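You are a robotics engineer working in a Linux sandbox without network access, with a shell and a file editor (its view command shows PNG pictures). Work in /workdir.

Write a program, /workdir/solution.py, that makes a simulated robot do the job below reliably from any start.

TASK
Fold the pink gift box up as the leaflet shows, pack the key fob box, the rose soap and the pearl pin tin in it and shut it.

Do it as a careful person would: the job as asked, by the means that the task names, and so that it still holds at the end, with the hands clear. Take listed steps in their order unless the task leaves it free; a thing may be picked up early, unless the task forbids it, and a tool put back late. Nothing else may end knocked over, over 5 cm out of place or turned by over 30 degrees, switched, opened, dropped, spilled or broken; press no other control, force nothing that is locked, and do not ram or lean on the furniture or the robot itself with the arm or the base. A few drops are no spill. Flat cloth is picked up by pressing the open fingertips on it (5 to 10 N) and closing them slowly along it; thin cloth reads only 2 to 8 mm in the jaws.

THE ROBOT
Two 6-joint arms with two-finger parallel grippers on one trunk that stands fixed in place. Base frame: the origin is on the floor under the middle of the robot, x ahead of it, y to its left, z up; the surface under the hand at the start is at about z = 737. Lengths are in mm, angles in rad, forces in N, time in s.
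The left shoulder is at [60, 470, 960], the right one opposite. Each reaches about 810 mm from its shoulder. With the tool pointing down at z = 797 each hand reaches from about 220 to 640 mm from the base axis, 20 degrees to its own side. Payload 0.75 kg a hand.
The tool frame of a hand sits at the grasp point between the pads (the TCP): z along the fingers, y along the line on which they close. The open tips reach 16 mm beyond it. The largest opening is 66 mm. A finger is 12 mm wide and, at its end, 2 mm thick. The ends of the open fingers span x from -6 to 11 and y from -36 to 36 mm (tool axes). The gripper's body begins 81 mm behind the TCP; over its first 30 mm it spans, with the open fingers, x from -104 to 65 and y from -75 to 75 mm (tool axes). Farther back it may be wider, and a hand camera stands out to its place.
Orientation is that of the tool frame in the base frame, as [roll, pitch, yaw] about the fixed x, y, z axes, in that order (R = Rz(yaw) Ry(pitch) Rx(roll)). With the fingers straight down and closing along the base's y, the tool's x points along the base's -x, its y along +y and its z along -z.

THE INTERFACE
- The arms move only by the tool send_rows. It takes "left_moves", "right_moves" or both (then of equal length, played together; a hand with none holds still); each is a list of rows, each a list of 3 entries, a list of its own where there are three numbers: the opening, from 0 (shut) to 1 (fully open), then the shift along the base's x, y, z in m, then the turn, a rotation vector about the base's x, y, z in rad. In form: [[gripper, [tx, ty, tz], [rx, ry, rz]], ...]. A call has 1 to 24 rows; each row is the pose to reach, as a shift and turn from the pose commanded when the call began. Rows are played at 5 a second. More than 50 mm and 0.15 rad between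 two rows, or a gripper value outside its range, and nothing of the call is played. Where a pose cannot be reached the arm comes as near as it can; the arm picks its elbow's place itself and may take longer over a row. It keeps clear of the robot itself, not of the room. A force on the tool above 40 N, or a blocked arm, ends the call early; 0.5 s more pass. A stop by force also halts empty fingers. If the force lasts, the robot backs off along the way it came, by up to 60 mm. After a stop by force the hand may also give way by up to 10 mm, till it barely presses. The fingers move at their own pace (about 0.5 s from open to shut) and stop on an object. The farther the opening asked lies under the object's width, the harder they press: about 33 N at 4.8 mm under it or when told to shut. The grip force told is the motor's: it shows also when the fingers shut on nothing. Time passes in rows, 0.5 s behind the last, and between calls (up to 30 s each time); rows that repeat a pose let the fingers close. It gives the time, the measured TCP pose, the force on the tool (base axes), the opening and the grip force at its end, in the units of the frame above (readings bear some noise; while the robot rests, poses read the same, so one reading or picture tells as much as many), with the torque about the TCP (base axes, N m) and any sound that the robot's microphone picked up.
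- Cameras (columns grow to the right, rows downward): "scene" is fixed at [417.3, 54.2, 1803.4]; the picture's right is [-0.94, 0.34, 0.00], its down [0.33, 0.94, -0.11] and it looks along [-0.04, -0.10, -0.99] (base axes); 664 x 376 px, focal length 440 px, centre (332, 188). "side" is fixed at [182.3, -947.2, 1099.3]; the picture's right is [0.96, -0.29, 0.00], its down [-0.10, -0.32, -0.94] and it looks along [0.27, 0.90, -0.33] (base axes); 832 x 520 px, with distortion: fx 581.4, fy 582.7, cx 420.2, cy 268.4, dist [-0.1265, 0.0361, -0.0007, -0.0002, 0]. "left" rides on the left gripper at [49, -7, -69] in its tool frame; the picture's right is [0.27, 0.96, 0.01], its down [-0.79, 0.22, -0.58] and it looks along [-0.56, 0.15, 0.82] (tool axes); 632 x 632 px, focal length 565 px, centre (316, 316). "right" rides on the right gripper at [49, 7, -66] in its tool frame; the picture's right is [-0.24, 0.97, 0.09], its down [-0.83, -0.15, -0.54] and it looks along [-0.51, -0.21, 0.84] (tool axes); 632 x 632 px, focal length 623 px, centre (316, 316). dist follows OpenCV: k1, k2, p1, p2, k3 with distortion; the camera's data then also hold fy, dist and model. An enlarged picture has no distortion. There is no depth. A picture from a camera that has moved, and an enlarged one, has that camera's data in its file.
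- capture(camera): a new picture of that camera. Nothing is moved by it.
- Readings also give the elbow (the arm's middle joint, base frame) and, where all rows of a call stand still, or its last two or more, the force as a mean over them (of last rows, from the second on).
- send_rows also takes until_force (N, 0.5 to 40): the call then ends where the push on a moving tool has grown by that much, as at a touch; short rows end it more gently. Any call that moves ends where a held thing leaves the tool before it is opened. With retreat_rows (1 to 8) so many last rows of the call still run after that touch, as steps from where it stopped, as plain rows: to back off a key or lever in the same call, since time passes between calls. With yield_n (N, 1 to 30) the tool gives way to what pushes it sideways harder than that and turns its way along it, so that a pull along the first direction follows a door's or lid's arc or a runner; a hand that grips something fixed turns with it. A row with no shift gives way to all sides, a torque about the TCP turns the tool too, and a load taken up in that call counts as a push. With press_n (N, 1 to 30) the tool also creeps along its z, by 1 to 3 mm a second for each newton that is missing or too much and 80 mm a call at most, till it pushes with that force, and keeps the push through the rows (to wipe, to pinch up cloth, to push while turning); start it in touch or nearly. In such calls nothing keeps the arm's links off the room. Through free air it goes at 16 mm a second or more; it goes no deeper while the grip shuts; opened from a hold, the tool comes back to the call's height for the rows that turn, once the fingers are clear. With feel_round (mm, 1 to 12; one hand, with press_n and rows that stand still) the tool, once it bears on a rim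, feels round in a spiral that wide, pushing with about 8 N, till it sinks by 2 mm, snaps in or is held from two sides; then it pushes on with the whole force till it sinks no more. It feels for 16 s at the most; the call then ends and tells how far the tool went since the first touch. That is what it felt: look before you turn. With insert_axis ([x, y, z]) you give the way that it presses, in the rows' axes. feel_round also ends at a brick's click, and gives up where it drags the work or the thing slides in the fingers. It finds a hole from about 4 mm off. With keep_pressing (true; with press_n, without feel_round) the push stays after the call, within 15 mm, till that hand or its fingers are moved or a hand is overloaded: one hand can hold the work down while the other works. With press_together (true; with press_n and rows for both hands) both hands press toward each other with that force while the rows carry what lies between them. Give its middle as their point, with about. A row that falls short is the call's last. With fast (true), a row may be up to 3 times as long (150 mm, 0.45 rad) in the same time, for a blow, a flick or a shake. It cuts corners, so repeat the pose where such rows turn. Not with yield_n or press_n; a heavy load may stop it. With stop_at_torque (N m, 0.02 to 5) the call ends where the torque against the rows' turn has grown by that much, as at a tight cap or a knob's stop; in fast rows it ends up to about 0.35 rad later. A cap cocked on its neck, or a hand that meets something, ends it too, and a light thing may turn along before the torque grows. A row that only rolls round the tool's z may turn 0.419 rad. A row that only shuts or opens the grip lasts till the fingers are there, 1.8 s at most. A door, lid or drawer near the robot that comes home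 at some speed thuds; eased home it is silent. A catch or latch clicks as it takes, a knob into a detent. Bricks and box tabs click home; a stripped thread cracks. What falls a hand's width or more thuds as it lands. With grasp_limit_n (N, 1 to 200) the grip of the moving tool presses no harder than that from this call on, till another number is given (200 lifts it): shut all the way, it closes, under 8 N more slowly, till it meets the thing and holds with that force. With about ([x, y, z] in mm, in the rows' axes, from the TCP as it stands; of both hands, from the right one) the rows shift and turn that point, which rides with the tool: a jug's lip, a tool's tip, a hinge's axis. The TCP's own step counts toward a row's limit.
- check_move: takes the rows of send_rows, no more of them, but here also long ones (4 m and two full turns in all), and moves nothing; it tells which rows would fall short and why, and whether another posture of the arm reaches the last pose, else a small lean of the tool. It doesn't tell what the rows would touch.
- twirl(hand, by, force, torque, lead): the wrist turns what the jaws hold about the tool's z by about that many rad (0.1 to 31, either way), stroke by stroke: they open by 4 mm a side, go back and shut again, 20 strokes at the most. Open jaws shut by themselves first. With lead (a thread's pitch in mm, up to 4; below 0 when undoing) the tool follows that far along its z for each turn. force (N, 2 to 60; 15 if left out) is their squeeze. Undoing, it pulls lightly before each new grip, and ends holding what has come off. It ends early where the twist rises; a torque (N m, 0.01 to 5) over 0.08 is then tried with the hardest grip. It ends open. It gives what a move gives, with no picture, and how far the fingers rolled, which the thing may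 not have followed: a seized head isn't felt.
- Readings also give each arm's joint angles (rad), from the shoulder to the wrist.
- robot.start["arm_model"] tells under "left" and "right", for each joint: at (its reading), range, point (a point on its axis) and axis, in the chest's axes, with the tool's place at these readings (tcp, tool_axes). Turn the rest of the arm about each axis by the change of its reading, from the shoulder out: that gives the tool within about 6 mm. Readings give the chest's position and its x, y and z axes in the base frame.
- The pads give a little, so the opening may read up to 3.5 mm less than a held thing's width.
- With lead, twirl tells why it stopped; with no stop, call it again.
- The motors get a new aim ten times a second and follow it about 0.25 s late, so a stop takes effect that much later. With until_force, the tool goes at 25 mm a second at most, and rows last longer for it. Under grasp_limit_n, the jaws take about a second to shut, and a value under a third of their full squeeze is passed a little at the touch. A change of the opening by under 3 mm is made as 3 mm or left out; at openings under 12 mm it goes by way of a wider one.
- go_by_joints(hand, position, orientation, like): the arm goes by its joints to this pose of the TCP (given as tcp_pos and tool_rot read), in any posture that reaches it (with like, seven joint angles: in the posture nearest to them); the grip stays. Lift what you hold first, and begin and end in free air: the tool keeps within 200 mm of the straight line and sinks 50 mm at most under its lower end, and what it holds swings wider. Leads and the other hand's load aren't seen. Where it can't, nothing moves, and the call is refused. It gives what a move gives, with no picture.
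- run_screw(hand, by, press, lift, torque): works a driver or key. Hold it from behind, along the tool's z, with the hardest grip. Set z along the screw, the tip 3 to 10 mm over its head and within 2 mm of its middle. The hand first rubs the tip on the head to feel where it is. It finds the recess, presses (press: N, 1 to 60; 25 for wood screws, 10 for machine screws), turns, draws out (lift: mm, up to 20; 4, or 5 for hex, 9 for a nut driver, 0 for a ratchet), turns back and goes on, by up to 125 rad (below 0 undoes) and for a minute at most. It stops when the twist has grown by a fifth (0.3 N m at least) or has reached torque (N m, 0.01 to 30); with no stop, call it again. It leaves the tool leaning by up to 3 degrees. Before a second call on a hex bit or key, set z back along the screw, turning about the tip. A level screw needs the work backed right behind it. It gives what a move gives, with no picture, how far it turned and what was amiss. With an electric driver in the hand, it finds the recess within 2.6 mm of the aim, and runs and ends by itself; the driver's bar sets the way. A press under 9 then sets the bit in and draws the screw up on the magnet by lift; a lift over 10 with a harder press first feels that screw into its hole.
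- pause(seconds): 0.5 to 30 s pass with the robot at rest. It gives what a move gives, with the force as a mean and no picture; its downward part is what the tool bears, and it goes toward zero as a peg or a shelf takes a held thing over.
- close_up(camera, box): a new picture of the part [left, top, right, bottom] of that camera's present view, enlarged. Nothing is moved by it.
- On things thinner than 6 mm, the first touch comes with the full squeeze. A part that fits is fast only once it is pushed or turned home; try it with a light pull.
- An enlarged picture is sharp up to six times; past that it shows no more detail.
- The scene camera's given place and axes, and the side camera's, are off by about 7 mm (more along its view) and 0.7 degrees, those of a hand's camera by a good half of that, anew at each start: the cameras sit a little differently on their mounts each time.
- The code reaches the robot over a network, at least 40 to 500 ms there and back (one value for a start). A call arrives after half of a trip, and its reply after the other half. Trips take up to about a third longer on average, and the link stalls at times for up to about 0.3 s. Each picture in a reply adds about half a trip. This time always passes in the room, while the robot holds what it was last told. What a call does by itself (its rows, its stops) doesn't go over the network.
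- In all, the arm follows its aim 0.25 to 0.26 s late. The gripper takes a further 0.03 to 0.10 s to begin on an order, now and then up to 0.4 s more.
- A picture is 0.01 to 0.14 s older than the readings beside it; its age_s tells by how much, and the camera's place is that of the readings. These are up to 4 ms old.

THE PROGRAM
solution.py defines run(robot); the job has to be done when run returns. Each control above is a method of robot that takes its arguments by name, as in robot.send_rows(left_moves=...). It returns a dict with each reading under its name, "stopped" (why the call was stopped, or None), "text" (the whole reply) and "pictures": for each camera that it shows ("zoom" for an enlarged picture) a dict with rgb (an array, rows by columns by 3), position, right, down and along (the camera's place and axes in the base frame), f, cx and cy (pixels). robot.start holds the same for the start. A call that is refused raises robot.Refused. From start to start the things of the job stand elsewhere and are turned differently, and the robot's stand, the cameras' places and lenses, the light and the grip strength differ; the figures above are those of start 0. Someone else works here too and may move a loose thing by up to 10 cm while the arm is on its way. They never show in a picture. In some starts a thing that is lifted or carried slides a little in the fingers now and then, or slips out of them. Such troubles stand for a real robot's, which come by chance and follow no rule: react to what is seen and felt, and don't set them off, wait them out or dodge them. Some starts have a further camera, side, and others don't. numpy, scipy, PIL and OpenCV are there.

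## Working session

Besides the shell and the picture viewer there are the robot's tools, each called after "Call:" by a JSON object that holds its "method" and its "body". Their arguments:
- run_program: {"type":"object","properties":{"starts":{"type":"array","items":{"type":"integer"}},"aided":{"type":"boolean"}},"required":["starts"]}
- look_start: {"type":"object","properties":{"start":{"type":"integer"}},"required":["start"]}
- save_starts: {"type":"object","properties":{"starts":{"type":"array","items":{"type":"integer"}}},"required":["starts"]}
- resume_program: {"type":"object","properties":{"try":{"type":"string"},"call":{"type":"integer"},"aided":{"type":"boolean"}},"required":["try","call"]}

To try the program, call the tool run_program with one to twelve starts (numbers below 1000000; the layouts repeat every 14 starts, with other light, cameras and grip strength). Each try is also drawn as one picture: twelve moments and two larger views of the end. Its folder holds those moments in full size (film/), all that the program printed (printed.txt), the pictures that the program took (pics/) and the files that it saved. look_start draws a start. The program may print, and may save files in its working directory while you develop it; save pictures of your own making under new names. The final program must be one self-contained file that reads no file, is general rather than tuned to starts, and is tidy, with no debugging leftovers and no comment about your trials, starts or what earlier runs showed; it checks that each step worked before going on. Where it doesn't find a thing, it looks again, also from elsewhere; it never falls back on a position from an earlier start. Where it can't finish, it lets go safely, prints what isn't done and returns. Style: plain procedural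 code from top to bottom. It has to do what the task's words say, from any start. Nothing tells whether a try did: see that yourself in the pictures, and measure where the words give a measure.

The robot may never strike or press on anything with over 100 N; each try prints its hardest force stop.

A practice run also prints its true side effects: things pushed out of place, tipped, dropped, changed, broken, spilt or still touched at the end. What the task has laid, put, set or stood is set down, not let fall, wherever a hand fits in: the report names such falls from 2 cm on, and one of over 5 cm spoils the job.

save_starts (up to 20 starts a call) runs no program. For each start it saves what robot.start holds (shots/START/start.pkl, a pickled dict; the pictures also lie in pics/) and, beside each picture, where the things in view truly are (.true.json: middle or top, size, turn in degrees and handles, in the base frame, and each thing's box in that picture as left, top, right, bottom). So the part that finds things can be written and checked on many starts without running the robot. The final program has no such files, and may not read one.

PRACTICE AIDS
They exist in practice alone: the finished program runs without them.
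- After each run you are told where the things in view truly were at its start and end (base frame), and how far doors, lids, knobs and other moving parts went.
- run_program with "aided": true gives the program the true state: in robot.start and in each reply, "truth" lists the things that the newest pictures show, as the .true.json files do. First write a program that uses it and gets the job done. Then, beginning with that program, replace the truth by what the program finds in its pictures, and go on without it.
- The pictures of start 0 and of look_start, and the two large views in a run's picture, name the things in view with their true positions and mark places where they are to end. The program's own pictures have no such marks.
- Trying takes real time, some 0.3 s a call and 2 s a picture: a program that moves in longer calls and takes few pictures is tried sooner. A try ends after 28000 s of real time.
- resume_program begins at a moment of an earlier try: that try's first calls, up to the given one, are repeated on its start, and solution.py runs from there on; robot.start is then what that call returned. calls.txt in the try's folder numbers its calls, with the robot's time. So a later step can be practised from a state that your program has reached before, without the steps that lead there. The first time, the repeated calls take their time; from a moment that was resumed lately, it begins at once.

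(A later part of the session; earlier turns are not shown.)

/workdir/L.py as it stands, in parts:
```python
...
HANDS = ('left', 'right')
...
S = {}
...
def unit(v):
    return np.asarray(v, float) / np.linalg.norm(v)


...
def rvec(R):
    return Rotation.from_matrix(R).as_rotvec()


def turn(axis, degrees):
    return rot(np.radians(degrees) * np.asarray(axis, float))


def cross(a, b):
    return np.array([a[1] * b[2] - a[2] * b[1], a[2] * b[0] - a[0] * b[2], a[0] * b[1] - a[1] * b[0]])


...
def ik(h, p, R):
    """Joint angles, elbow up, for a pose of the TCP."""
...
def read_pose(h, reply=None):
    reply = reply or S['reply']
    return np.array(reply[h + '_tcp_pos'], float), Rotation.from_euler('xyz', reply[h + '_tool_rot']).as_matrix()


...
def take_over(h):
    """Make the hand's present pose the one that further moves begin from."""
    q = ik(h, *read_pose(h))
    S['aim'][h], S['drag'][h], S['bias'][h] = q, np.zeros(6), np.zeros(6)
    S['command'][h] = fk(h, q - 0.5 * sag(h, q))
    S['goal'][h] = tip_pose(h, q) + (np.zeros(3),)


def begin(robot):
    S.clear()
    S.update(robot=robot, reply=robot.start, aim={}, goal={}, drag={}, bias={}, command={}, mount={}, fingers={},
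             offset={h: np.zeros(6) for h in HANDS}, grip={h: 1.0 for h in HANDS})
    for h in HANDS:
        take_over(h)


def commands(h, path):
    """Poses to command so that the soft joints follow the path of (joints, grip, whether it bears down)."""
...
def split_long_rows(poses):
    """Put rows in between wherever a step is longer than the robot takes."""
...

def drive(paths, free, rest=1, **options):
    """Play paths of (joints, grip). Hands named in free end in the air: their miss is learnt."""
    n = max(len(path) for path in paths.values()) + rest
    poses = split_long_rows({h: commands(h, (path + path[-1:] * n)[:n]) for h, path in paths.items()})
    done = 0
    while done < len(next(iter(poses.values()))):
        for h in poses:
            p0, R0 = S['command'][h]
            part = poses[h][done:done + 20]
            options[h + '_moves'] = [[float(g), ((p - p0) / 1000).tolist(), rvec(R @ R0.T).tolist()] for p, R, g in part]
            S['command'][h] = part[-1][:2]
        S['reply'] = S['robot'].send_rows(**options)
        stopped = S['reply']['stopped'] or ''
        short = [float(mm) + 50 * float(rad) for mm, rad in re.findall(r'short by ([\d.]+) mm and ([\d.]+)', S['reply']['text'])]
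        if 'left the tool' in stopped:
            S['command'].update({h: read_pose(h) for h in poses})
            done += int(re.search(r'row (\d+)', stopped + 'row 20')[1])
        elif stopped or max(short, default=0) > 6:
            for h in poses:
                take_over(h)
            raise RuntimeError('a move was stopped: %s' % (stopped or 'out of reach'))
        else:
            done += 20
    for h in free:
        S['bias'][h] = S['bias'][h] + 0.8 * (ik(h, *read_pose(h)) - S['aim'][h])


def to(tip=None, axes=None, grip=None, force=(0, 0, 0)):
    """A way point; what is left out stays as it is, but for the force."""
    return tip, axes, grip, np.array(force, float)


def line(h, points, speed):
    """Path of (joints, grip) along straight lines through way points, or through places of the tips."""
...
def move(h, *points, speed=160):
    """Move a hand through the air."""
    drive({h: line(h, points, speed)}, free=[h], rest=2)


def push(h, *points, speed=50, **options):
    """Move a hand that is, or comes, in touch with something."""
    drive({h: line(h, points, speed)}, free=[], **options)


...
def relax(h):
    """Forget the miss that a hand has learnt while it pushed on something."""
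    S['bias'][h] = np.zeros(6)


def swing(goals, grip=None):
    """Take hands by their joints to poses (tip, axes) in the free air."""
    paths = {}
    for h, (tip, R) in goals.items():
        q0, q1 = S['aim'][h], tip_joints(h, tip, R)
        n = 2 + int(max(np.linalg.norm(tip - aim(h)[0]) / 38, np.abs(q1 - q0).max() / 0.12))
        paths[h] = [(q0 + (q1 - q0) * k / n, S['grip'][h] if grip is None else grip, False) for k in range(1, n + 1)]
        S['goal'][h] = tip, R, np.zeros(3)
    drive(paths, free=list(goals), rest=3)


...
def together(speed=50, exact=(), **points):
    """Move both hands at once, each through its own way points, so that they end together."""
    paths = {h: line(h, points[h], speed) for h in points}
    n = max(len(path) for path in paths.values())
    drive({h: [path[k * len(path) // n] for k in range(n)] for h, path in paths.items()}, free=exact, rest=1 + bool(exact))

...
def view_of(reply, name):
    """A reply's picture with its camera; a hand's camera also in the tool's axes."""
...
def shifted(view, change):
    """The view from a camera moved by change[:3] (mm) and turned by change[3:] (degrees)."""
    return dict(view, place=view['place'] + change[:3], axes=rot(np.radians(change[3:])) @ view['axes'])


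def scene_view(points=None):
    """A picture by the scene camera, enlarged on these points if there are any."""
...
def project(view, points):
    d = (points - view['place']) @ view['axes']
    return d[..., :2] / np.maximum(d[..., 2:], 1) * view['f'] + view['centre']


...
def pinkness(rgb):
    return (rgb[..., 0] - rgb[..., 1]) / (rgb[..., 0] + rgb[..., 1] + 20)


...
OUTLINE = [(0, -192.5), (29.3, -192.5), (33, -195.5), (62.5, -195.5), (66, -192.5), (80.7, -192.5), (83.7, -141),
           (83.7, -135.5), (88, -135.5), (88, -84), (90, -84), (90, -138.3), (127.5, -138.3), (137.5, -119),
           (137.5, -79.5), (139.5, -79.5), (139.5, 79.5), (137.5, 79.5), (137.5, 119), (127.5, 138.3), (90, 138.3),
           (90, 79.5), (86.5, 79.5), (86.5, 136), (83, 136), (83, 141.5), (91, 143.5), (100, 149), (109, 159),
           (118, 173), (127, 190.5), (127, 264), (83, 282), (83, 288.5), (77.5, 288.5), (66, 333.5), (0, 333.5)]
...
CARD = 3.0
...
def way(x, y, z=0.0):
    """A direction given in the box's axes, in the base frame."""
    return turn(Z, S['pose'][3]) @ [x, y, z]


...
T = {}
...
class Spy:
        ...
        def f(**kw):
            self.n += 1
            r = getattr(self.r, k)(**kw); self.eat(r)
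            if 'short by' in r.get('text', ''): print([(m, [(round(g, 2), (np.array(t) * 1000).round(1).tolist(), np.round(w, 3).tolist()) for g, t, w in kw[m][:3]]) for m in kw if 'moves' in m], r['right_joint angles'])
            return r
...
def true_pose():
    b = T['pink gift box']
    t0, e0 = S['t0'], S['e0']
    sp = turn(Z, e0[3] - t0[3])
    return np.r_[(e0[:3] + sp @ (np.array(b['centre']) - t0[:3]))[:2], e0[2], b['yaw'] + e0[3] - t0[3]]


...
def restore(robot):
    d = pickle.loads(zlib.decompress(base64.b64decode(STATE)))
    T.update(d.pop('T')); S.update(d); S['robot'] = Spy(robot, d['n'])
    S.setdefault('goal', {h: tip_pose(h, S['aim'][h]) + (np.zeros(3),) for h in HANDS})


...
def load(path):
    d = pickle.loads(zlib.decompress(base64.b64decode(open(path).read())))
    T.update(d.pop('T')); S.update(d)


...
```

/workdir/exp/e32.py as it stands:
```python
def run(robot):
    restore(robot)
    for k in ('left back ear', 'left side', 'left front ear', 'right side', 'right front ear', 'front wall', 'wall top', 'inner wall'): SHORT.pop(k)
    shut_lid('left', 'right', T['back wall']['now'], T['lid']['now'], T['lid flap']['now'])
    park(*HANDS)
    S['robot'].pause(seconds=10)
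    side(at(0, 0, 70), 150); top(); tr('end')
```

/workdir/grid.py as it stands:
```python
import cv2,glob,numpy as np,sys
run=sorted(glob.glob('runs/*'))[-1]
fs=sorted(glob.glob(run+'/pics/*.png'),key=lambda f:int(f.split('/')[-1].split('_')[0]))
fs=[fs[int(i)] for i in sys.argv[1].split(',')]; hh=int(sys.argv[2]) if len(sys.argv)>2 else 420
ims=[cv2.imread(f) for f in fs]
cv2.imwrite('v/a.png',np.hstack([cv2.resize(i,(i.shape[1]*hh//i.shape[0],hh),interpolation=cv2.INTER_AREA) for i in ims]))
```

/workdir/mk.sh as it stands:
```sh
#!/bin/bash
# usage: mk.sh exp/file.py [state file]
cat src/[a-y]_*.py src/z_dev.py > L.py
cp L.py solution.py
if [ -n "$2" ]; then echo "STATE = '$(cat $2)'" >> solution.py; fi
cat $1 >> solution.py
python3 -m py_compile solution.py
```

```bash
cd /workdir && python3 - <<'E'
import L,numpy as np
for st in ('056_start4/clicked','059_start4/lidup','062_start4/wings','062_start4/flap','063_start4/packed'):
    L.load('runs/'+st+'.state'); S=L.S
    print(st, {h:(np.degrees(S['bias'][h]).round(1), (L.read_pose(h)[0]-S['command'][h][0]).round(0), S['reply'][h+'_contact_force']) for h in ('left',)})
E
python3 - <<'E'
s=open('/workdir/src/b_arm.py').read()
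i=s.index('def drive('); j=s.index('def to(')
s=s[:i]+'''def send(poses, **options):
    """One call of rows to these poses."""
    for h, part in poses.items():
        p0, R0 = S['command'][h]
        options[h + '_moves'] = [[float(g), ((p - p0) / 1000).tolist(), rvec(R @ R0.T).tolist()] for p, R, g in part]
        S['command'][h] = part[-1][:2]
    S['reply'] = S['robot'].send_rows(**options)


def drive(paths, exact, rest=1, **options):
    """Play paths of (joints, grip). The miss of the hands named in exact is learnt at the end."""
    n = max(len(path) for path in paths.values()) + rest
    poses = split_long_rows({h: commands(h, (path + path[-1:] * n)[:n]) for h, path in paths.items()})
    done = 0
    while done < len(next(iter(poses.values()))):
        send({h: poses[h][done:done + 20] for h in poses}, **options)
        stopped = S['reply']['stopped'] or ''
        short = [float(mm) + 50 * float(rad) for mm, rad in re.findall(r'short by ([\\d.]+) mm and ([\\d.]+)', S['reply']['text'])]
        if 'left the tool' in stopped:
            idle = {h: [S['command'][h] + (S['grip'][h],)] for h in HANDS if h not in poses}
            S['command'] = {h: read_pose(h) for h in HANDS}
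            if idle:
                send(split_long_rows(idle))
            done += int(re.search(r'row (\\d+)', stopped + 'row 20')[1])
        elif stopped or max(short, default=0) > 6:
            for h in HANDS if stopped else poses:
                take_over(h)
            raise RuntimeError('a move was stopped: %s' % (stopped or 'out of reach'))
        else:
            done += 20
    for h in exact:
        S['bias'][h] = S['bias'][h] + 0.8 * (ik(h, *read_pose(h)) - S['aim'][h])


'''+s[j:]
s=s.replace('''    drive({h: line(h, points, speed)}, free=[h], rest=2)
''','''    drive({h: line(h, points, speed)}, [h], rest=2)
    S['free bias'][h] = S['bias'][h]


def insist(h, *points, speed=50):
    """Move a hand against a resistance: what it falls short by is added to its next move."""
    drive({h: line(h, points, speed)}, [h], rest=2)
''')
s=s.replace("free=[], **options","[], **options").replace("free=list(goals), rest=3)","list(goals), rest=3)\n    S['free bias'].update({h: S['bias'][h] for h in goals})").replace("free=exact","exact")
s=s.replace('''    S['bias'][h] = np.zeros(6)
''','''    S['bias'][h] = S['free bias'][h]
''')
s=s.replace("S['aim'][h], S['drag'][h], S['bias'][h] = q, np.zeros(6), np.zeros(6)","S['aim'][h] = q\n    S['drag'][h], S['bias'][h], S['free bias'][h] = np.zeros((3, 6))")
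s=s.replace("    for h in HANDS:\n        take_over(h)\n\n\ndef commands","    S['free bias'] = {}\n    for h in HANDS:\n        take_over(h)\n\n\ndef commands")
open('/workdir/src/b_arm.py','w').write(s)
s=open('/workdir/src/z_dev.py').read()
s=s.replace("    S.setdefault('goal',","    S.setdefault('free bias', dict(S['bias']))\n    S.setdefault('goal',")
open('/workdir/src/z_dev.py','w').write(s)
E
./mk.sh exp/e32.py runs/063_start4/packed.state
```

```text
056_start4/clicked {'left': (array([0., 0., 0., 0., 0., 0.]), array([ 2., -2.,  8.]), [0.8, -2.7, 11.7])}
059_start4/lidup {'left': (array([0., 0., 0., 0., 0., 0.]), array([ 4., -1., 12.]), [-3.6, 6.7, 18.6])}
062_start4/wings {'left': (array([0., 0., 0., 0., 0., 0.]), array([-0., -5., 12.]), [1.8, -3.9, 0.3])}
062_start4/flap {'left': (array([0., 0., 0., 0., 0., 0.]), array([-1., -6., 12.]), [-1.6, 1.2, -0.3])}
063_start4/packed {'left': (array([ 0.4, -1.7, -2.8,  0.6,  2.7, -0.3]), array([ 5., -8., 17.]), [2.4, 2.1, 0.9])}
```

Call:
{"method": "resume_program", "body": {"try": "063_start4", "call": 382, "aided": true}}

```text
start 4: the program ran to its end; ended at 979 s after 32 calls; force stops 0; side effects: none; picture: runs/066_start4/film.png
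truly, at the start (base frame, mm): pink gift box middle [395.0, -13.0, 735.0], turned -179.0 degrees; key fob box middle [404.0, 385.0, 743.0], turned 174.0 degrees; pink gift box inside top [395.0, -15.0, 737.0], turned -179.0 degrees; rose soap middle [523.0, 276.0, 743.0], turned -164.0 degrees; pearl pin tin middle [251.0, 241.0, 743.0], turned 58.0 degrees; pink gift box right side middle [282.0, -16.0, 735.0], turned to -0.0 degrees (shut 90.0, open 0.0); pink gift box front wall middle [393.0, 95.0, 735.0], turned to -0.0 degrees (shut 90.0, open 0.0); pink gift box right front ear middle [280.0, 92.0, 735.0], turned to -0.0 degrees (shut 90.0, open 0.0); pink gift box wall top middle [392.0, 125.0, 735.0], turned to -0.0 degrees (shut 90.0, open 0.0); pink gift box back wall middle [397.0, -121.0, 735.0], turned to -0.0 degrees (shut 90.0, open 0.0); pink gift box inner wall middle [391.0, 154.0, 735.0], turned to -0.0 degrees (shut 90.0, open 0.0); pink gift box right back ear middle [284.0, -123.0, 735.0], turned to 0.0 degrees (shut 90.0, open 0.0); pink gift box left side middle [508.0, -11.0, 735.0], turned to -0.0 degrees (shut 90.0, open 0.0); pink gift box left front ear middle [506.0, 97.0, 735.0], turned to -0.0 degrees (shut 90.0, open 0.0); pink gift box left back ear middle [510.0, -118.0, 735.0], turned to 0.0 degrees (shut 90.0, open 0.0); pink gift box lid middle [399.0, -224.0, 735.0], turned to 0.0 degrees (shut 90.0, open 0.0)
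truly, at the end (base frame, mm): pink gift box middle [356.0, 22.0, 735.0], turned 180.0 degrees; pink gift box inside top [356.0, 20.0, 737.0], turned 180.0 degrees; grey plug middle [339.0, -504.0, 740.0], turned 1.0 degrees
truly, parts that move: pink gift box right side turns from 90 (shut) to 0 (open) degrees: -0 at the start, -0 to 89.6 on the way, 89.6 at the end; pink gift box front wall turns from 90 (shut) to 0 (open) degrees: -0 at the start, -0 to 89.6 on the way, 89.6 at the end; pink gift box right front ear turns from 90 (shut) to 0 (open) degrees: -0 at the start, -0 to 89.6 on the way, 89.6 at the end; pink gift box wall top turns from 90 (shut) to 0 (open) degrees: -0 at the start, -0 to 77.6 on the way, 77.6 at the end; pink gift box back wall turns from 90 (shut) to 0 (open) degrees: -0 at the start, -0 to 90.5 on the way, 87.8 at the end; pink gift box inner wall turns from 90 (shut) to 0 (open) degrees: -0 at the start, -0 to 101.4 on the way, 101.4 at the end; pink gift box right back ear turns from 90 (shut) to 0 (open) degrees: 0 at the start, 0 to 90 on the way, 89.5 at the end; pink gift box left side turns from 90 (shut) to 0 (open) degrees: -0 at the start, -0 to 89.7 on the way, 89.7 at the end
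   q right [ 22.  28. 120.  69.  48. -34.] strain 0.00
   q right [ 32.  30. 112.  69.  46. -22.] strain 0.00
   q right [ 36.  32. 106.  67.  44. -15.] strain 0.00
   q right [ 40.  35. 100.  59.  42.  -4.] strain 0.00
   q right [43. 37. 94. 47. 43. 11.] strain 0.00
   q left [ 35.  35. 113.  84.  37. -46.] strain 0.12
   q left [ 41.  21. 104.  33.  42.  11.] strain 0.00
[387] behind Rbe~84.8 bw=32.0 lid=25.8 Lw=89.0 Rw=95.2 flap=48.8 box[-1. -4.] -1 t0 | r [  3.8 209.7  57.4] e[3.8 1.8 1.4] F[3. 1. 2.]
[389] half Rbe=88.5 bw=72.5 lid=40.2 Lw=89.0 Rw=95.2 flap~48.8 box[-1. -4.] -1 t0 | r [ -2.  100.1  74.1] e[-2.   1.2 -2.1] F[3. 4. 2.]
[391] over Rbe=90.0 bw=90.5 lid=61.5 Lw=89.0 Rw=95.2 flap=48.7 box[-1. -4.] -1 t0 | r [-3.4 64.2 61.3] e[-3.4  0.9  0.5] F[3. 3. 3.] | l [  4.6 -88.7  28.8] e[ 4.6 -3.7 -3.2] F[ 3. -2.  2.]
[393] above Rbe=90.0 bw=90.5 lid=61.6 Lw=89.0 Rw=95.2 flap=48.7 box[-1. -4.] -1 t0 | r [-3.4 64.2 61.1] e[-3.4  1.   0.4] F[3. 4. 3.] | l [ -9.8 -82.8 134.3] e[-9.8  0.4 -0.5] F[ 5. -4.  1.]
SAVED above call 393
[397] folded Rbe=89.3 bw=85.7 lid=74.1 Lw=89.0 Rw=95.0 flap=72.3 box[-1. -1.] -1 t0 | r [-2.4 64.5 59.7] e[-2.4  1.2 -1. ] F[3. 3. 3.] | l [ -2.1 -76.   89.4] e[-2.1 -5.1 -0.7] F[ 4. -5.  2.]
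[399] folded Rbe=89.3 bw=85.6 lid=73.6 Lw=89.0 Rw=95.0 flap=86.2 box[-1.  1.] -1 t0 | r [-2.1 65.8 59. ] e[-2.1  2.5 -1.8] F[4. 6. 3.] | l [ -2.3 -69.3  87.8] e[-2.3 -3.  -0.5] F[ 4. -7.  3.]
[401] folded Rbe=89.3 bw=85.8 lid=73.6 Lw=89.0 Rw=95.0 flap=94.7 box[-1.  1.] -1 t0 | r [-2.5 65.2 58.3] e[-2.5  1.9 -2.4] F[1. 6. 4.] | l [ -2.5 -66.4  86.3] e[-2.5 -2.  -1.5] F[ 5. -7.  1.]
[403] folded Rbe=89.3 bw=85.6 lid=74.0 Lw=89.0 Rw=95.0 flap=94.7 box[-1.  1.] -1 t0 | r [-2.6 65.4 58.2] e[-2.6  2.1 -2.6] F[1. 5. 2.] | l [ -2.3 -66.1  86.4] e[-2.3 -1.8 -1.4] F[ 2. -8.  1.]
[405] tucked Rbe=89.4 bw=86.7 lid=82.1 Lw=89.0 Rw=94.8 flap=97.4 box[2. 1.] 1 t0 | r [-0.4 63.6 57.7] e[-0.4  2.9  0.7] F[ 4.  8. -0.] | l [  3.5 -69.   65. ] e[3.5 0.9 2.9] F[-1. -2.  2.]
[407] released Rbe=89.4 bw=86.8 lid=82.8 Lw=89.0 Rw=94.8 flap=92.7 box[ 2. -2.] 1 t0 | r [-0.7 62.2 55.3] e[-0.7  1.5 -1.7] F[3. 4. 1.] | l [ -2.1 -53.3 109.2] e[-2.1 -1.3 -0.8] F[ 4. -4. -1.]
[409] pressed Rbe=89.9 bw=88.1 lid=94.4 Lw=88.8 Rw=94.3 flap=85.5 box[ 3. -2.] 1 t0 | r [-0.7 62.2 55.3] e[-0.7  1.5 -1.7] F[2. 3. 1.] | l [  3.  -61.9  50.2] e[ 3.  -6.9 -5.8] F[-4.  4. 10.]
[414] end Rbe~89.5 bw~87.8 lid~94.7 Lw~88.8 Rw~94.3 flap~85.1 box[ 4. -4.] 2 t0
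```

```bash
cd /workdir && python3 grid.py -2,-1 380
```

```text
(no output)
```

View /workdir/v/a.png

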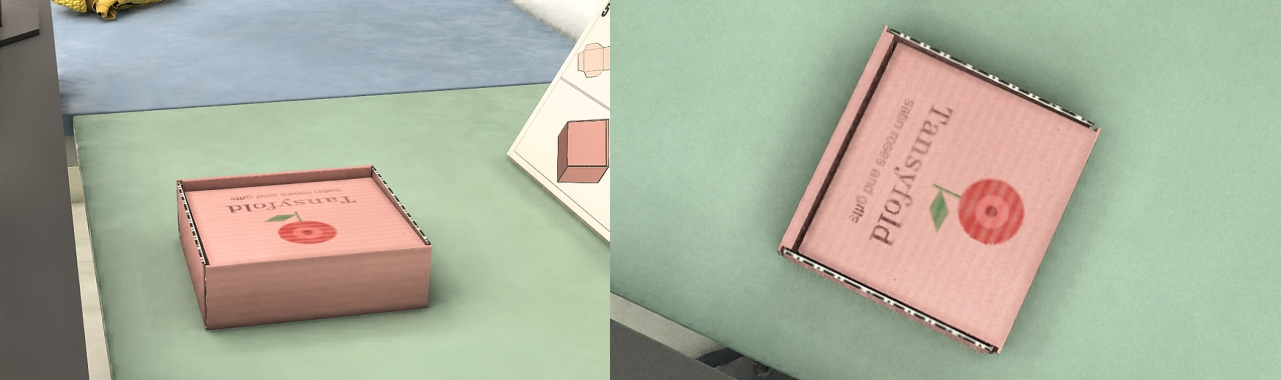

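```bash
cd /workdir && nproc && ls runs | tail -3 && python3 - <<'E'
import glob,json
n=0
for r in sorted(glob.glob('runs/0[2-6]*')):
    fs=[f for f in sorted(glob.glob(r+'/pics/*zoom.json')) if json.load(open(f)).get('position',[0,0,0])[2]>1500]
    print(r[5:8],[f.split('/')[-1][:3] for f in fs],end='; ')
print(); print(open(fs[-1]).read()); print(glob.glob('runs/066*/pics/*')[:4])
import pickle,numpy as np
np.set_printoptions(suppress=True,precision=2)
for s in range(20):
    d=pickle.load(open('shots/%d/start.pkl'%s,'rb')); p=d['pictures']['scene']; print(s,np.round(p['position']),round(p['f']),'side' in d['pictures'],end=' | ')
E
```

```text
2
064_start4
065_start4
066_start4
020 ['052']; 021 ['052']; 022 ['052']; 023 ['052']; 024 ['052']; 025 ['052']; 026 ['090', '095', '102', '116']; 027 ['005', '058']; 028 ['059', '078', '097', '117']; 029 ['060', '078', '095', '112', '128', '145', '159']; 030 ['060', '061']; 031 ['060', '061']; 032 ['060', '061', '114', '167', '170']; 033 ['060', '061']; 034 ['060', '061']; 035 ['060', '061', '086', '104', '124', '142']; 036 ['060', '061', '104', '155', '158']; 037 ['060', '061', '100', '142', '145']; 038 ['146', '163', '176', '196', '208', '213']; 039 ['216']; 040 ['217', '272']; 041 []; 042 ['147', '148', '176']; 043 ['177', '194', '206', '226', '238', '243']; 044 ['246']; 045 ['316']; 046 []; 047 []; 048 []; 049 ['147', '148', '189']; 050 ['190', '248']; 051 ['306']; 052 ['316']; 053 []; 054 []; 055 []; 056 []; 057 ['327', '343']; 058 ['345', '368']; 059 ['328', '345']; 060 ['346', '369', '391', '401']; 061 ['347', '371', '394', '404']; 062 ['347', '371', '395', '406']; 063 ['407', '449']; 064 ['452', '478']; 065 ['453', '486']; 066 ['453', '486']; 
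{"position": [197.3, 38.1, 1776.1], "right": [0.4362, -0.8999, 0.0], "down": [-0.8848, -0.4289, -0.1819], "along": [0.1637, 0.0794, -0.9833], "f": 1418.1, "cx": 214.4, "cy": 131.4, "age_s": 0.085}
['runs/066_start4/pics/458_zoom.json', 'runs/066_start4/pics/485_zoom.png', 'runs/066_start4/pics/458_zoom.png', 'runs/066_start4/pics/460_zoom.png']
0 [ 417.   54. 1803.] 440 True | 1 [ 271. -170. 1746.] 400 True | 2 [ -64.   84. 2090.] 516 True | 3 [ 200.  -86. 1769.] 452 True | 4 [ 197.   38. 1776.] 476 True | 5 [ 179. -344. 1729.] 391 True | 6 [ 124. -120. 1777.] 504 True | 7 [ 234.   56. 1766.] 446 True | 8 [ 231.  -95. 1750.] 477 True | 9 [ 461.   96. 1816.] 408 True | 10 [ 669. -138. 1739.] 430 True | 11 [ -36. -175. 2110.] 516 True | 12 [ 213. -206. 1797.] 350 True | 13 [ 577.   98. 1754.] 411 True | 14 [ 288. -393. 1756.] 371 True | 15 [ 252.  151. 1704.] 333 True | 16 [  81.  167. 1759.] 447 True | 17 [ 219.  134. 1760.] 387 True | 18 [ 373.   78. 1781.] 332 True | 19 [ 207. -308. 1747.] 395 True | 
```

```bash
cd /workdir && python3 - <<'E'
import cv2,numpy as np,glob,json
print({tuple(x['size']) for f in glob.glob('shots/*/**/*scene*.true.json',recursive=True) for x in (lambda d:d if isinstance(d,list) else d['things'])(json.load(open(f))) if x['name']=='pink gift box'})
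fs=['049_start4/pics/189','050_start4/pics/248','062_start4/pics/406']
rows=[]
for f in fs:
    im=cv2.imread('runs/'+f+'_zoom.png');print(im.shape,json.load(open('runs/'+f+'_zoom.json'))['f'])
    g=cv2.GaussianBlur(im.astype(np.float32),(0,0),0.9); v=g.min(2)
    k=cv2.getStructuringElement(cv2.MORPH_ELLIPSE,(9,9))
    r=(cv2.morphologyEx(v,cv2.MORPH_CLOSE,k)-cv2.morphologyEx(v,cv2.MORPH_OPEN,k))
    p=(g[...,2]-g[...,1])/(g[...,2]+g[...,1]+20)
    h,w=v.shape; c=lambda a:a[h//2-220:h//2+250,w//2-230:w//2+290]
    rows.append(np.hstack([c(im),c(np.dstack([np.clip(r*4,0,255)]*3)),c(np.dstack([np.clip(128+p*700,0,255)]*3))]).astype(np.uint8))
cv2.imwrite('v/a.png',np.vstack(rows[::2]))
E
```

```text
{(173.0, 163.0, 3.0)}
(376, 664, 3) 784.7
(376, 664, 3) 962.8
(376, 664, 3) 777.0
```

View /workdir/v/a.png

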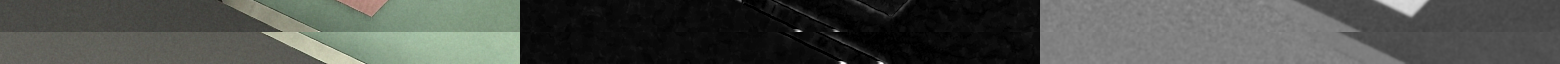

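```bash
cd /workdir && python3 - <<'E'
import cv2,numpy as np,glob,json
fs=['049_start4/pics/189','050_start4/pics/248','062_start4/pics/406']
rows=[]
for f in fs:
    im=cv2.imread('runs/'+f+'_zoom.png')
    g=cv2.GaussianBlur(im.astype(np.float32),(0,0),0.7); v=g.min(2)
    k=cv2.getStructuringElement(cv2.MORPH_ELLIPSE,(7,7))
    r=(cv2.morphologyEx(v,cv2.MORPH_CLOSE,k)-cv2.morphologyEx(v,cv2.MORPH_OPEN,k))
    p=(g[...,2]-g[...,1])/(g[...,2]+g[...,1]+20)
    c=lambda a:a[40:,150:630]
    rows.append(np.hstack([c(im),c(np.dstack([np.clip(r*4,0,255)]*3)),c(np.dstack([np.clip(128+p*700,0,255)]*3))]).astype(np.uint8))
cv2.imwrite('v/a.png',np.vstack(rows[::2]))
E
```

```text
(no output)
```

View /workdir/v/a.png

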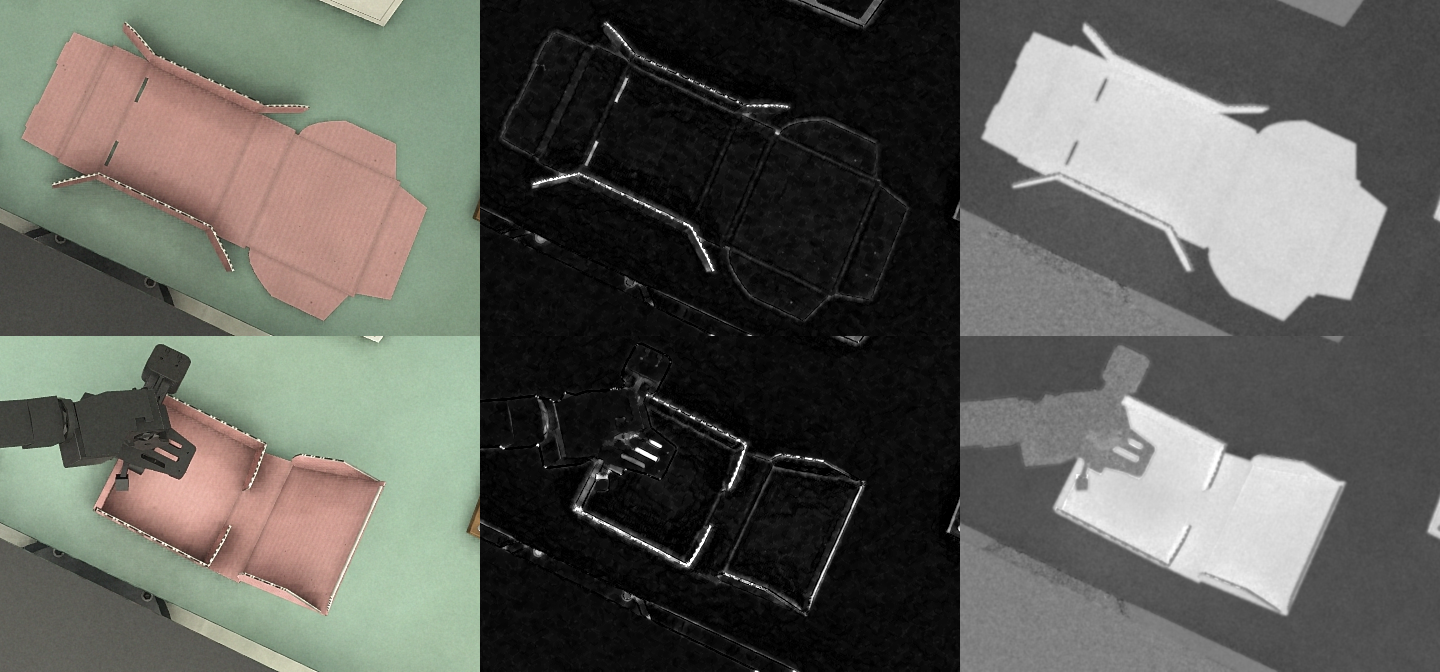

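```bash
cd /workdir && cat > src/e_track.py <<'E'
# ---------------------------------------------------------------- following the box as it is folded

def strip(half, start, end, end_half=None):
    return [(-half, start), (half, start), (end_half or half, end), (-(end_half or half), end)]


def list_panels():
    """Each panel of the blank: the panel it hangs on, the way out from its crease, that crease's distance, its outline."""
    panels = {'base': (None, Y, 0, strip(86.5, -81.6, 81.7)),
              'front': ('base', -Y, 81.6, strip(88, -81.6, -134.5)),
              'top': ('front', -Y, 134.5, strip(83.7, -134.5, -141.2)),
              'inner': ('top', -Y, 141.2, strip(83.7, -141.2, -193.5, 80.7)),
              'back': ('base', Y, 81.7, strip(86.5, 81.7, 134.6)),
              'lid': ('back', Y, 134.6, strip(82.1, 134.6, 287.2)),
              'flap': ('lid', Y, 287.2, strip(77.5, 287.2, 333.5, 66))}
    ear = np.array([(90, 78.3), (137.5, 78.3), (137.5, 119), (127.5, 138.3), (90, 138.3)])
    wing = np.array([p for p in OUTLINE if p[0] > 82 and 140 < p[1] < 285])
    for sx in (1, -1):
        panels['side', sx] = ('base', sx * X, 86.5, np.array(strip(79.5, 86.5, 139.5))[:, ::-1] * [sx, 1])
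        panels['wing', sx] = ('lid', sx * X, 82.1, wing * [sx, 1])
        for sy in (1, -1):
            panels['ear', sx, sy] = (('side', sx), sy * Y, 78.3, ear * [sx, sy])
    return {name: (parent, out, far, np.c_[outline, np.zeros(len(outline))]) for name, (parent, out, far, outline) in panels.items()}


def cut_edges(name):
    """Those edges of a panel that are no creases: the numbers of their two corners, and their outward normal."""
    corners = PANELS[name][3]
    creases = [p[1:3] for other, p in PANELS.items() if p[0] and name in (other, p[0])]
    edges = []
    for i in range(len(corners)):
        pair = [i, (i + 1) % len(corners)]
        if all(np.abs(corners[pair] @ out - far).max() > 1.5 for out, far in creases):
            normal = unit(cross(corners[pair[1]] - corners[i], Z))
            edges.append((pair, normal * np.sign(normal @ (corners[i] - corners.mean(0)))))
    return edges


PANELS = list_panels()
CUTS = {name: cut_edges(name) for name in PANELS}


def folded(pose, angles):
    """For each panel its axes, and the corners of its two faces."""
    frames, shapes = {None: (turn(Z, pose[3]), pose[:3] + CARD / 2 * Z)}, {}
    for name, (parent, out, far, corners) in PANELS.items():
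        R, p = frames[parent]
        bent = R @ turn(cross(out, Z), angles.get(name, 0))
        frames[name] = bent, p + (R - bent) @ out * far
        middle = corners @ bent.T + frames[name][1]
        shapes[name] = bent, np.array([middle + bent[:, 2], middle - bent[:, 2]])
    return shapes


def box_corners():
    return np.concatenate([faces[0] for _, faces in folded(S['pose'], S['angle']).values()])


def fine_pixels(view, points):
    return np.round(16 * np.clip(project(view, points), -4e3, 4e3)).astype(np.int32)


def draw_box(view, pose, angles):
    """The box as a camera would see it: 1 on the card's faces, 2 on its cut edges."""
    image = np.zeros(view['rgb'].shape[:2], np.uint8)
    for name, (R, faces) in sorted(folded(pose, angles).items(), key=lambda item: item[1][1][..., 2].mean()):
        uv, toward = fine_pixels(view, faces), unit(view['place'] - faces[0, 0]) @ R
        cv2.fillConvexPoly(image, cv2.convexHull(uv.reshape(-1, 2)), 1, shift=4)
        for (i, j), normal in CUTS[name]:
            if normal @ toward > 0.55:
                cv2.fillConvexPoly(image, uv[[0, 0, 1, 1], [i, j, j, i]], 2, shift=4)
    return image


def disc(size):
    return cv2.getStructuringElement(cv2.MORPH_ELLIPSE, (int(size) | 1,) * 2)


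def card_cues(view):
    """How much each pixel looks like card (1) or table (-1), and how much like a cut edge."""
    scale = view['f'] / np.linalg.norm(view['place'] - S['pose'][:3])
    pink, grey = pinkness(view['rgb']), view['rgb'].min(2)
    low, high = np.percentile(pink, (10, 94))
    card = np.clip((2 * pink - low - high) / (high - low) * 1.3, -1, 1).astype(np.float32)
    known = 1 - cv2.morphologyEx((np.abs(card) < 0.7).astype(np.uint8), cv2.MORPH_OPEN, disc(8 * scale + 2))
    ridge = cv2.morphologyEx(grey, cv2.MORPH_CLOSE, disc(4 * scale + 4)) - cv2.morphologyEx(grey, cv2.MORPH_OPEN, disc(4 * scale + 4))
    ridge = cv2.GaussianBlur(np.minimum(ridge / np.median(grey[card > 0.7]) / 0.4, 1), (0, 0), 0.8 * scale)
    return card * known, (ridge - 0.2) * cv2.erode(known, disc(5 * scale)), scale


def climb(score, start, moves, spans):
    """Search along each of the moves in turn, ever more finely, for the values with the best score."""
    best = np.array(start, float)
    for span, count in spans:
        for move in moves:
            best = max((best + t * move for t in np.linspace(-span, span, count)), key=score)
    return best


def fit_box(view, panels):
    """Fit the box's pose and these panels' angles to a picture. Tells how much of the model then lies off the card."""
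    card, ridge, scale = card_cues(view)
    start = np.r_[S['pose'], [S['angle'][name] for name in panels]]

    def drawn(v):
        return draw_box(view, v[:4], {**S['angle'], **dict(zip(panels, v[4:]))})

    def score(v):
        image = drawn(v)
        below = sum(max(0, -a) for name, a in zip(panels, v[4:]) if PANELS[name][0] == 'base')
        return (card[image > 0].sum() + 1.5 * ridge[image == 2].sum()) / scale**2 - 1.2 * np.abs(v - start)[4:].sum() - 50 * below
    axes = np.eye(len(start))
    bends = dict(zip(panels, 2.5 * axes[4:]))
    moves = [np.r_[way(1, 0), axes[0, 3:]], np.r_[way(0, 1), axes[0, 3:]], 0.5 * axes[3] + np.r_[way(0.5, 0), axes[0, 3:]], *bends.values()]
    moves += [bends[PANELS[name][0]] - k * bends[name] for name in ('lid', 'flap', 'top') if {name, PANELS[name][0]} <= set(panels) for k in (1.25, 2.5)]
    best = climb(score, start, moves[:3], ((16, 9),))
    best = climb(score, best, moves, ((20, 27), (5, 11), (3, 9), (1.5, 7), (0.6, 5)))
    S['pose'] = best[:4]
    S['angle'].update(zip(panels, best[4:]))
    return np.mean(card[drawn(best) > 0] < -0.5)


def look(*panels):
    """Find with the scene camera where the box now is, and how far these panels are folded."""
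    for margin in (30, 160, 30):
        corners = box_corners()
        view = scene_view(np.concatenate([corners + margin * d for d in (X, -X, Y, -Y)]))
        if margin > 100:
            card = card_cues(view)[0]
            S['pose'] = climb(lambda pose: card[draw_box(view, pose, S['angle']) > 0].sum(), S['pose'],
                              np.diag([1, 1, 0, 0.4])[[0, 1, 3]], ((120, 21), (60, 21), (30, 21), (10, 11)))
        elif fit_box(view, panels) < 0.03:
            return
    raise RuntimeError('the box does not look as it should')

E
./mk.sh exp/e32.py; cat > t1.py <<'E'
import L,json,cv2,numpy as np,time,sys
from L import *
KEY={'right side':('side',1),'left side':('side',-1),'right front ear':('ear',1,-1),'left front ear':('ear',-1,-1),'right back ear':('ear',1,1),'left back ear':('ear',-1,1),'front wall':'front','wall top':'top','inner wall':'inner','back wall':'back','lid':'lid','lid flap':'flap','right lid wing':('wing',1),'left lid wing':('wing',-1)}
def loadview(f):
    d=json.load(open(f+'.json')); d['rgb']=cv2.imread(f+'.png')[...,::-1]
    return view_of({'pictures':{'a':d}},'a')
sides=[('side',1),('side',-1)]+[('ear',a,b) for a in (1,-1) for b in (1,-1)]
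lid=['back','lid','flap',('wing',1),('wing',-1)]
if __name__=='__main__':
  rng=np.random.default_rng(0); ims=[]
  for run,pic,st,pan in (('037',145,'sides',sides),('049',189,'sides',sides),('050',248,'ears',sides),('057',343,'lidup',lid),('059',345,'lidup',lid),('060',391,'wings',lid),('062',395,'wings',lid),('062',406,'flap',lid),('063',449,'packed',lid)):
    load('runs/%s_start4/%s.state'%(run,st))
    true={v:T[k]['now'] for k,v in KEY.items()}; tp=true_pose()
    S['angle']={k:v+(rng.normal()*12 if k in pan else 0) for k,v in true.items()}
    S['pose']=tp+rng.normal(size=4)*[5,5,0,2]
    v=shifted(loadview('runs/%s_start4/pics/%d_zoom'%(run,pic)),S['scene'])
    t=time.time(); q=fit_box(v,pan)
    print(run,st,'%.3f %.1fs'%(q,time.time()-t),S['pose']-tp,[('%.0f'%true[k],'%+.1f'%(S['angle'][k]-true[k])) for k in pan])
    m=draw_box(v,tp,true); im=v['rgb'][...,::-1].astype(np.uint8).copy()
    im[cv2.morphologyEx((m>0).astype(np.uint8),cv2.MORPH_GRADIENT,np.ones((2,2)))>0]=(255,0,0); im[m==2]=im[m==2]//2+(0,127,127); ims.append(im)
  cv2.imwrite('v/a.png',np.hstack([ims[2],ims[-1]]))
E
python3 t1.py
```

```text
037 sides 0.000 0.4s [ 0.1 -0.   0.  -0.3] [('62', '+1.5'), ('63', '-0.8'), ('0', '-0.5'), ('0', '-0.0'), ('0', '+1.6'), ('-0', '+2.1')]
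049 sides 0.000 0.4s [ 0.1 -0.5  0.  -0.3] [('93', '+0.2'), ('90', '+0.5'), ('-37', '-0.9'), ('-37', '-0.3'), ('-26', '-0.6'), ('-25', '-0.3')]
050 ears 0.001 0.5s [ 0.6  0.4  0.  -0.6] [('89', '-0.3'), ('91', '+1.8'), ('84', '+0.0'), ('84', '-1.6'), ('84', '-0.7'), ('86', '-1.0')]
057 lidup 0.054 0.6s [-0.  28.6  0.   0.2] [('30', '-9.5'), ('44', '-0.9'), ('-0', '+8.9'), ('1', '-4.6'), ('1', '-16.5')]
059 lidup 0.010 0.6s [ -0.  -16.    0.   -1.1] [('42', '+21.8'), ('29', '-19.9'), ('-1', '+0.3'), ('1', '+3.7'), ('1', '+3.1')]
060 wings 0.010 0.6s [ -2.2 -38.6   0.   -1.1] [('42', '+51.7'), ('28', '-46.8'), ('-8', '-17.2'), ('91', '+7.7'), ('76', '+8.9')]
062 wings 0.021 0.6s [ 0.6 15.3  0.  -0.1] [('43', '+1.5'), ('30', '-5.6'), ('-7', '-4.2'), ('95', '-14.5'), ('89', '+7.8')]
062 flap 0.011 0.6s [ -1.6 -28.    0.    1. ] [('35', '-2.7'), ('25', '+19.0'), ('49', '-23.8'), ('95', '-11.2'), ('89', '+4.3')]
063 packed 0.082 0.7s [ 1.2 28.1  0.   0.4] [('32', '-6.9'), ('26', '-7.5'), ('49', '+10.6'), ('95', '-13.6'), ('89', '+1.9')]
```

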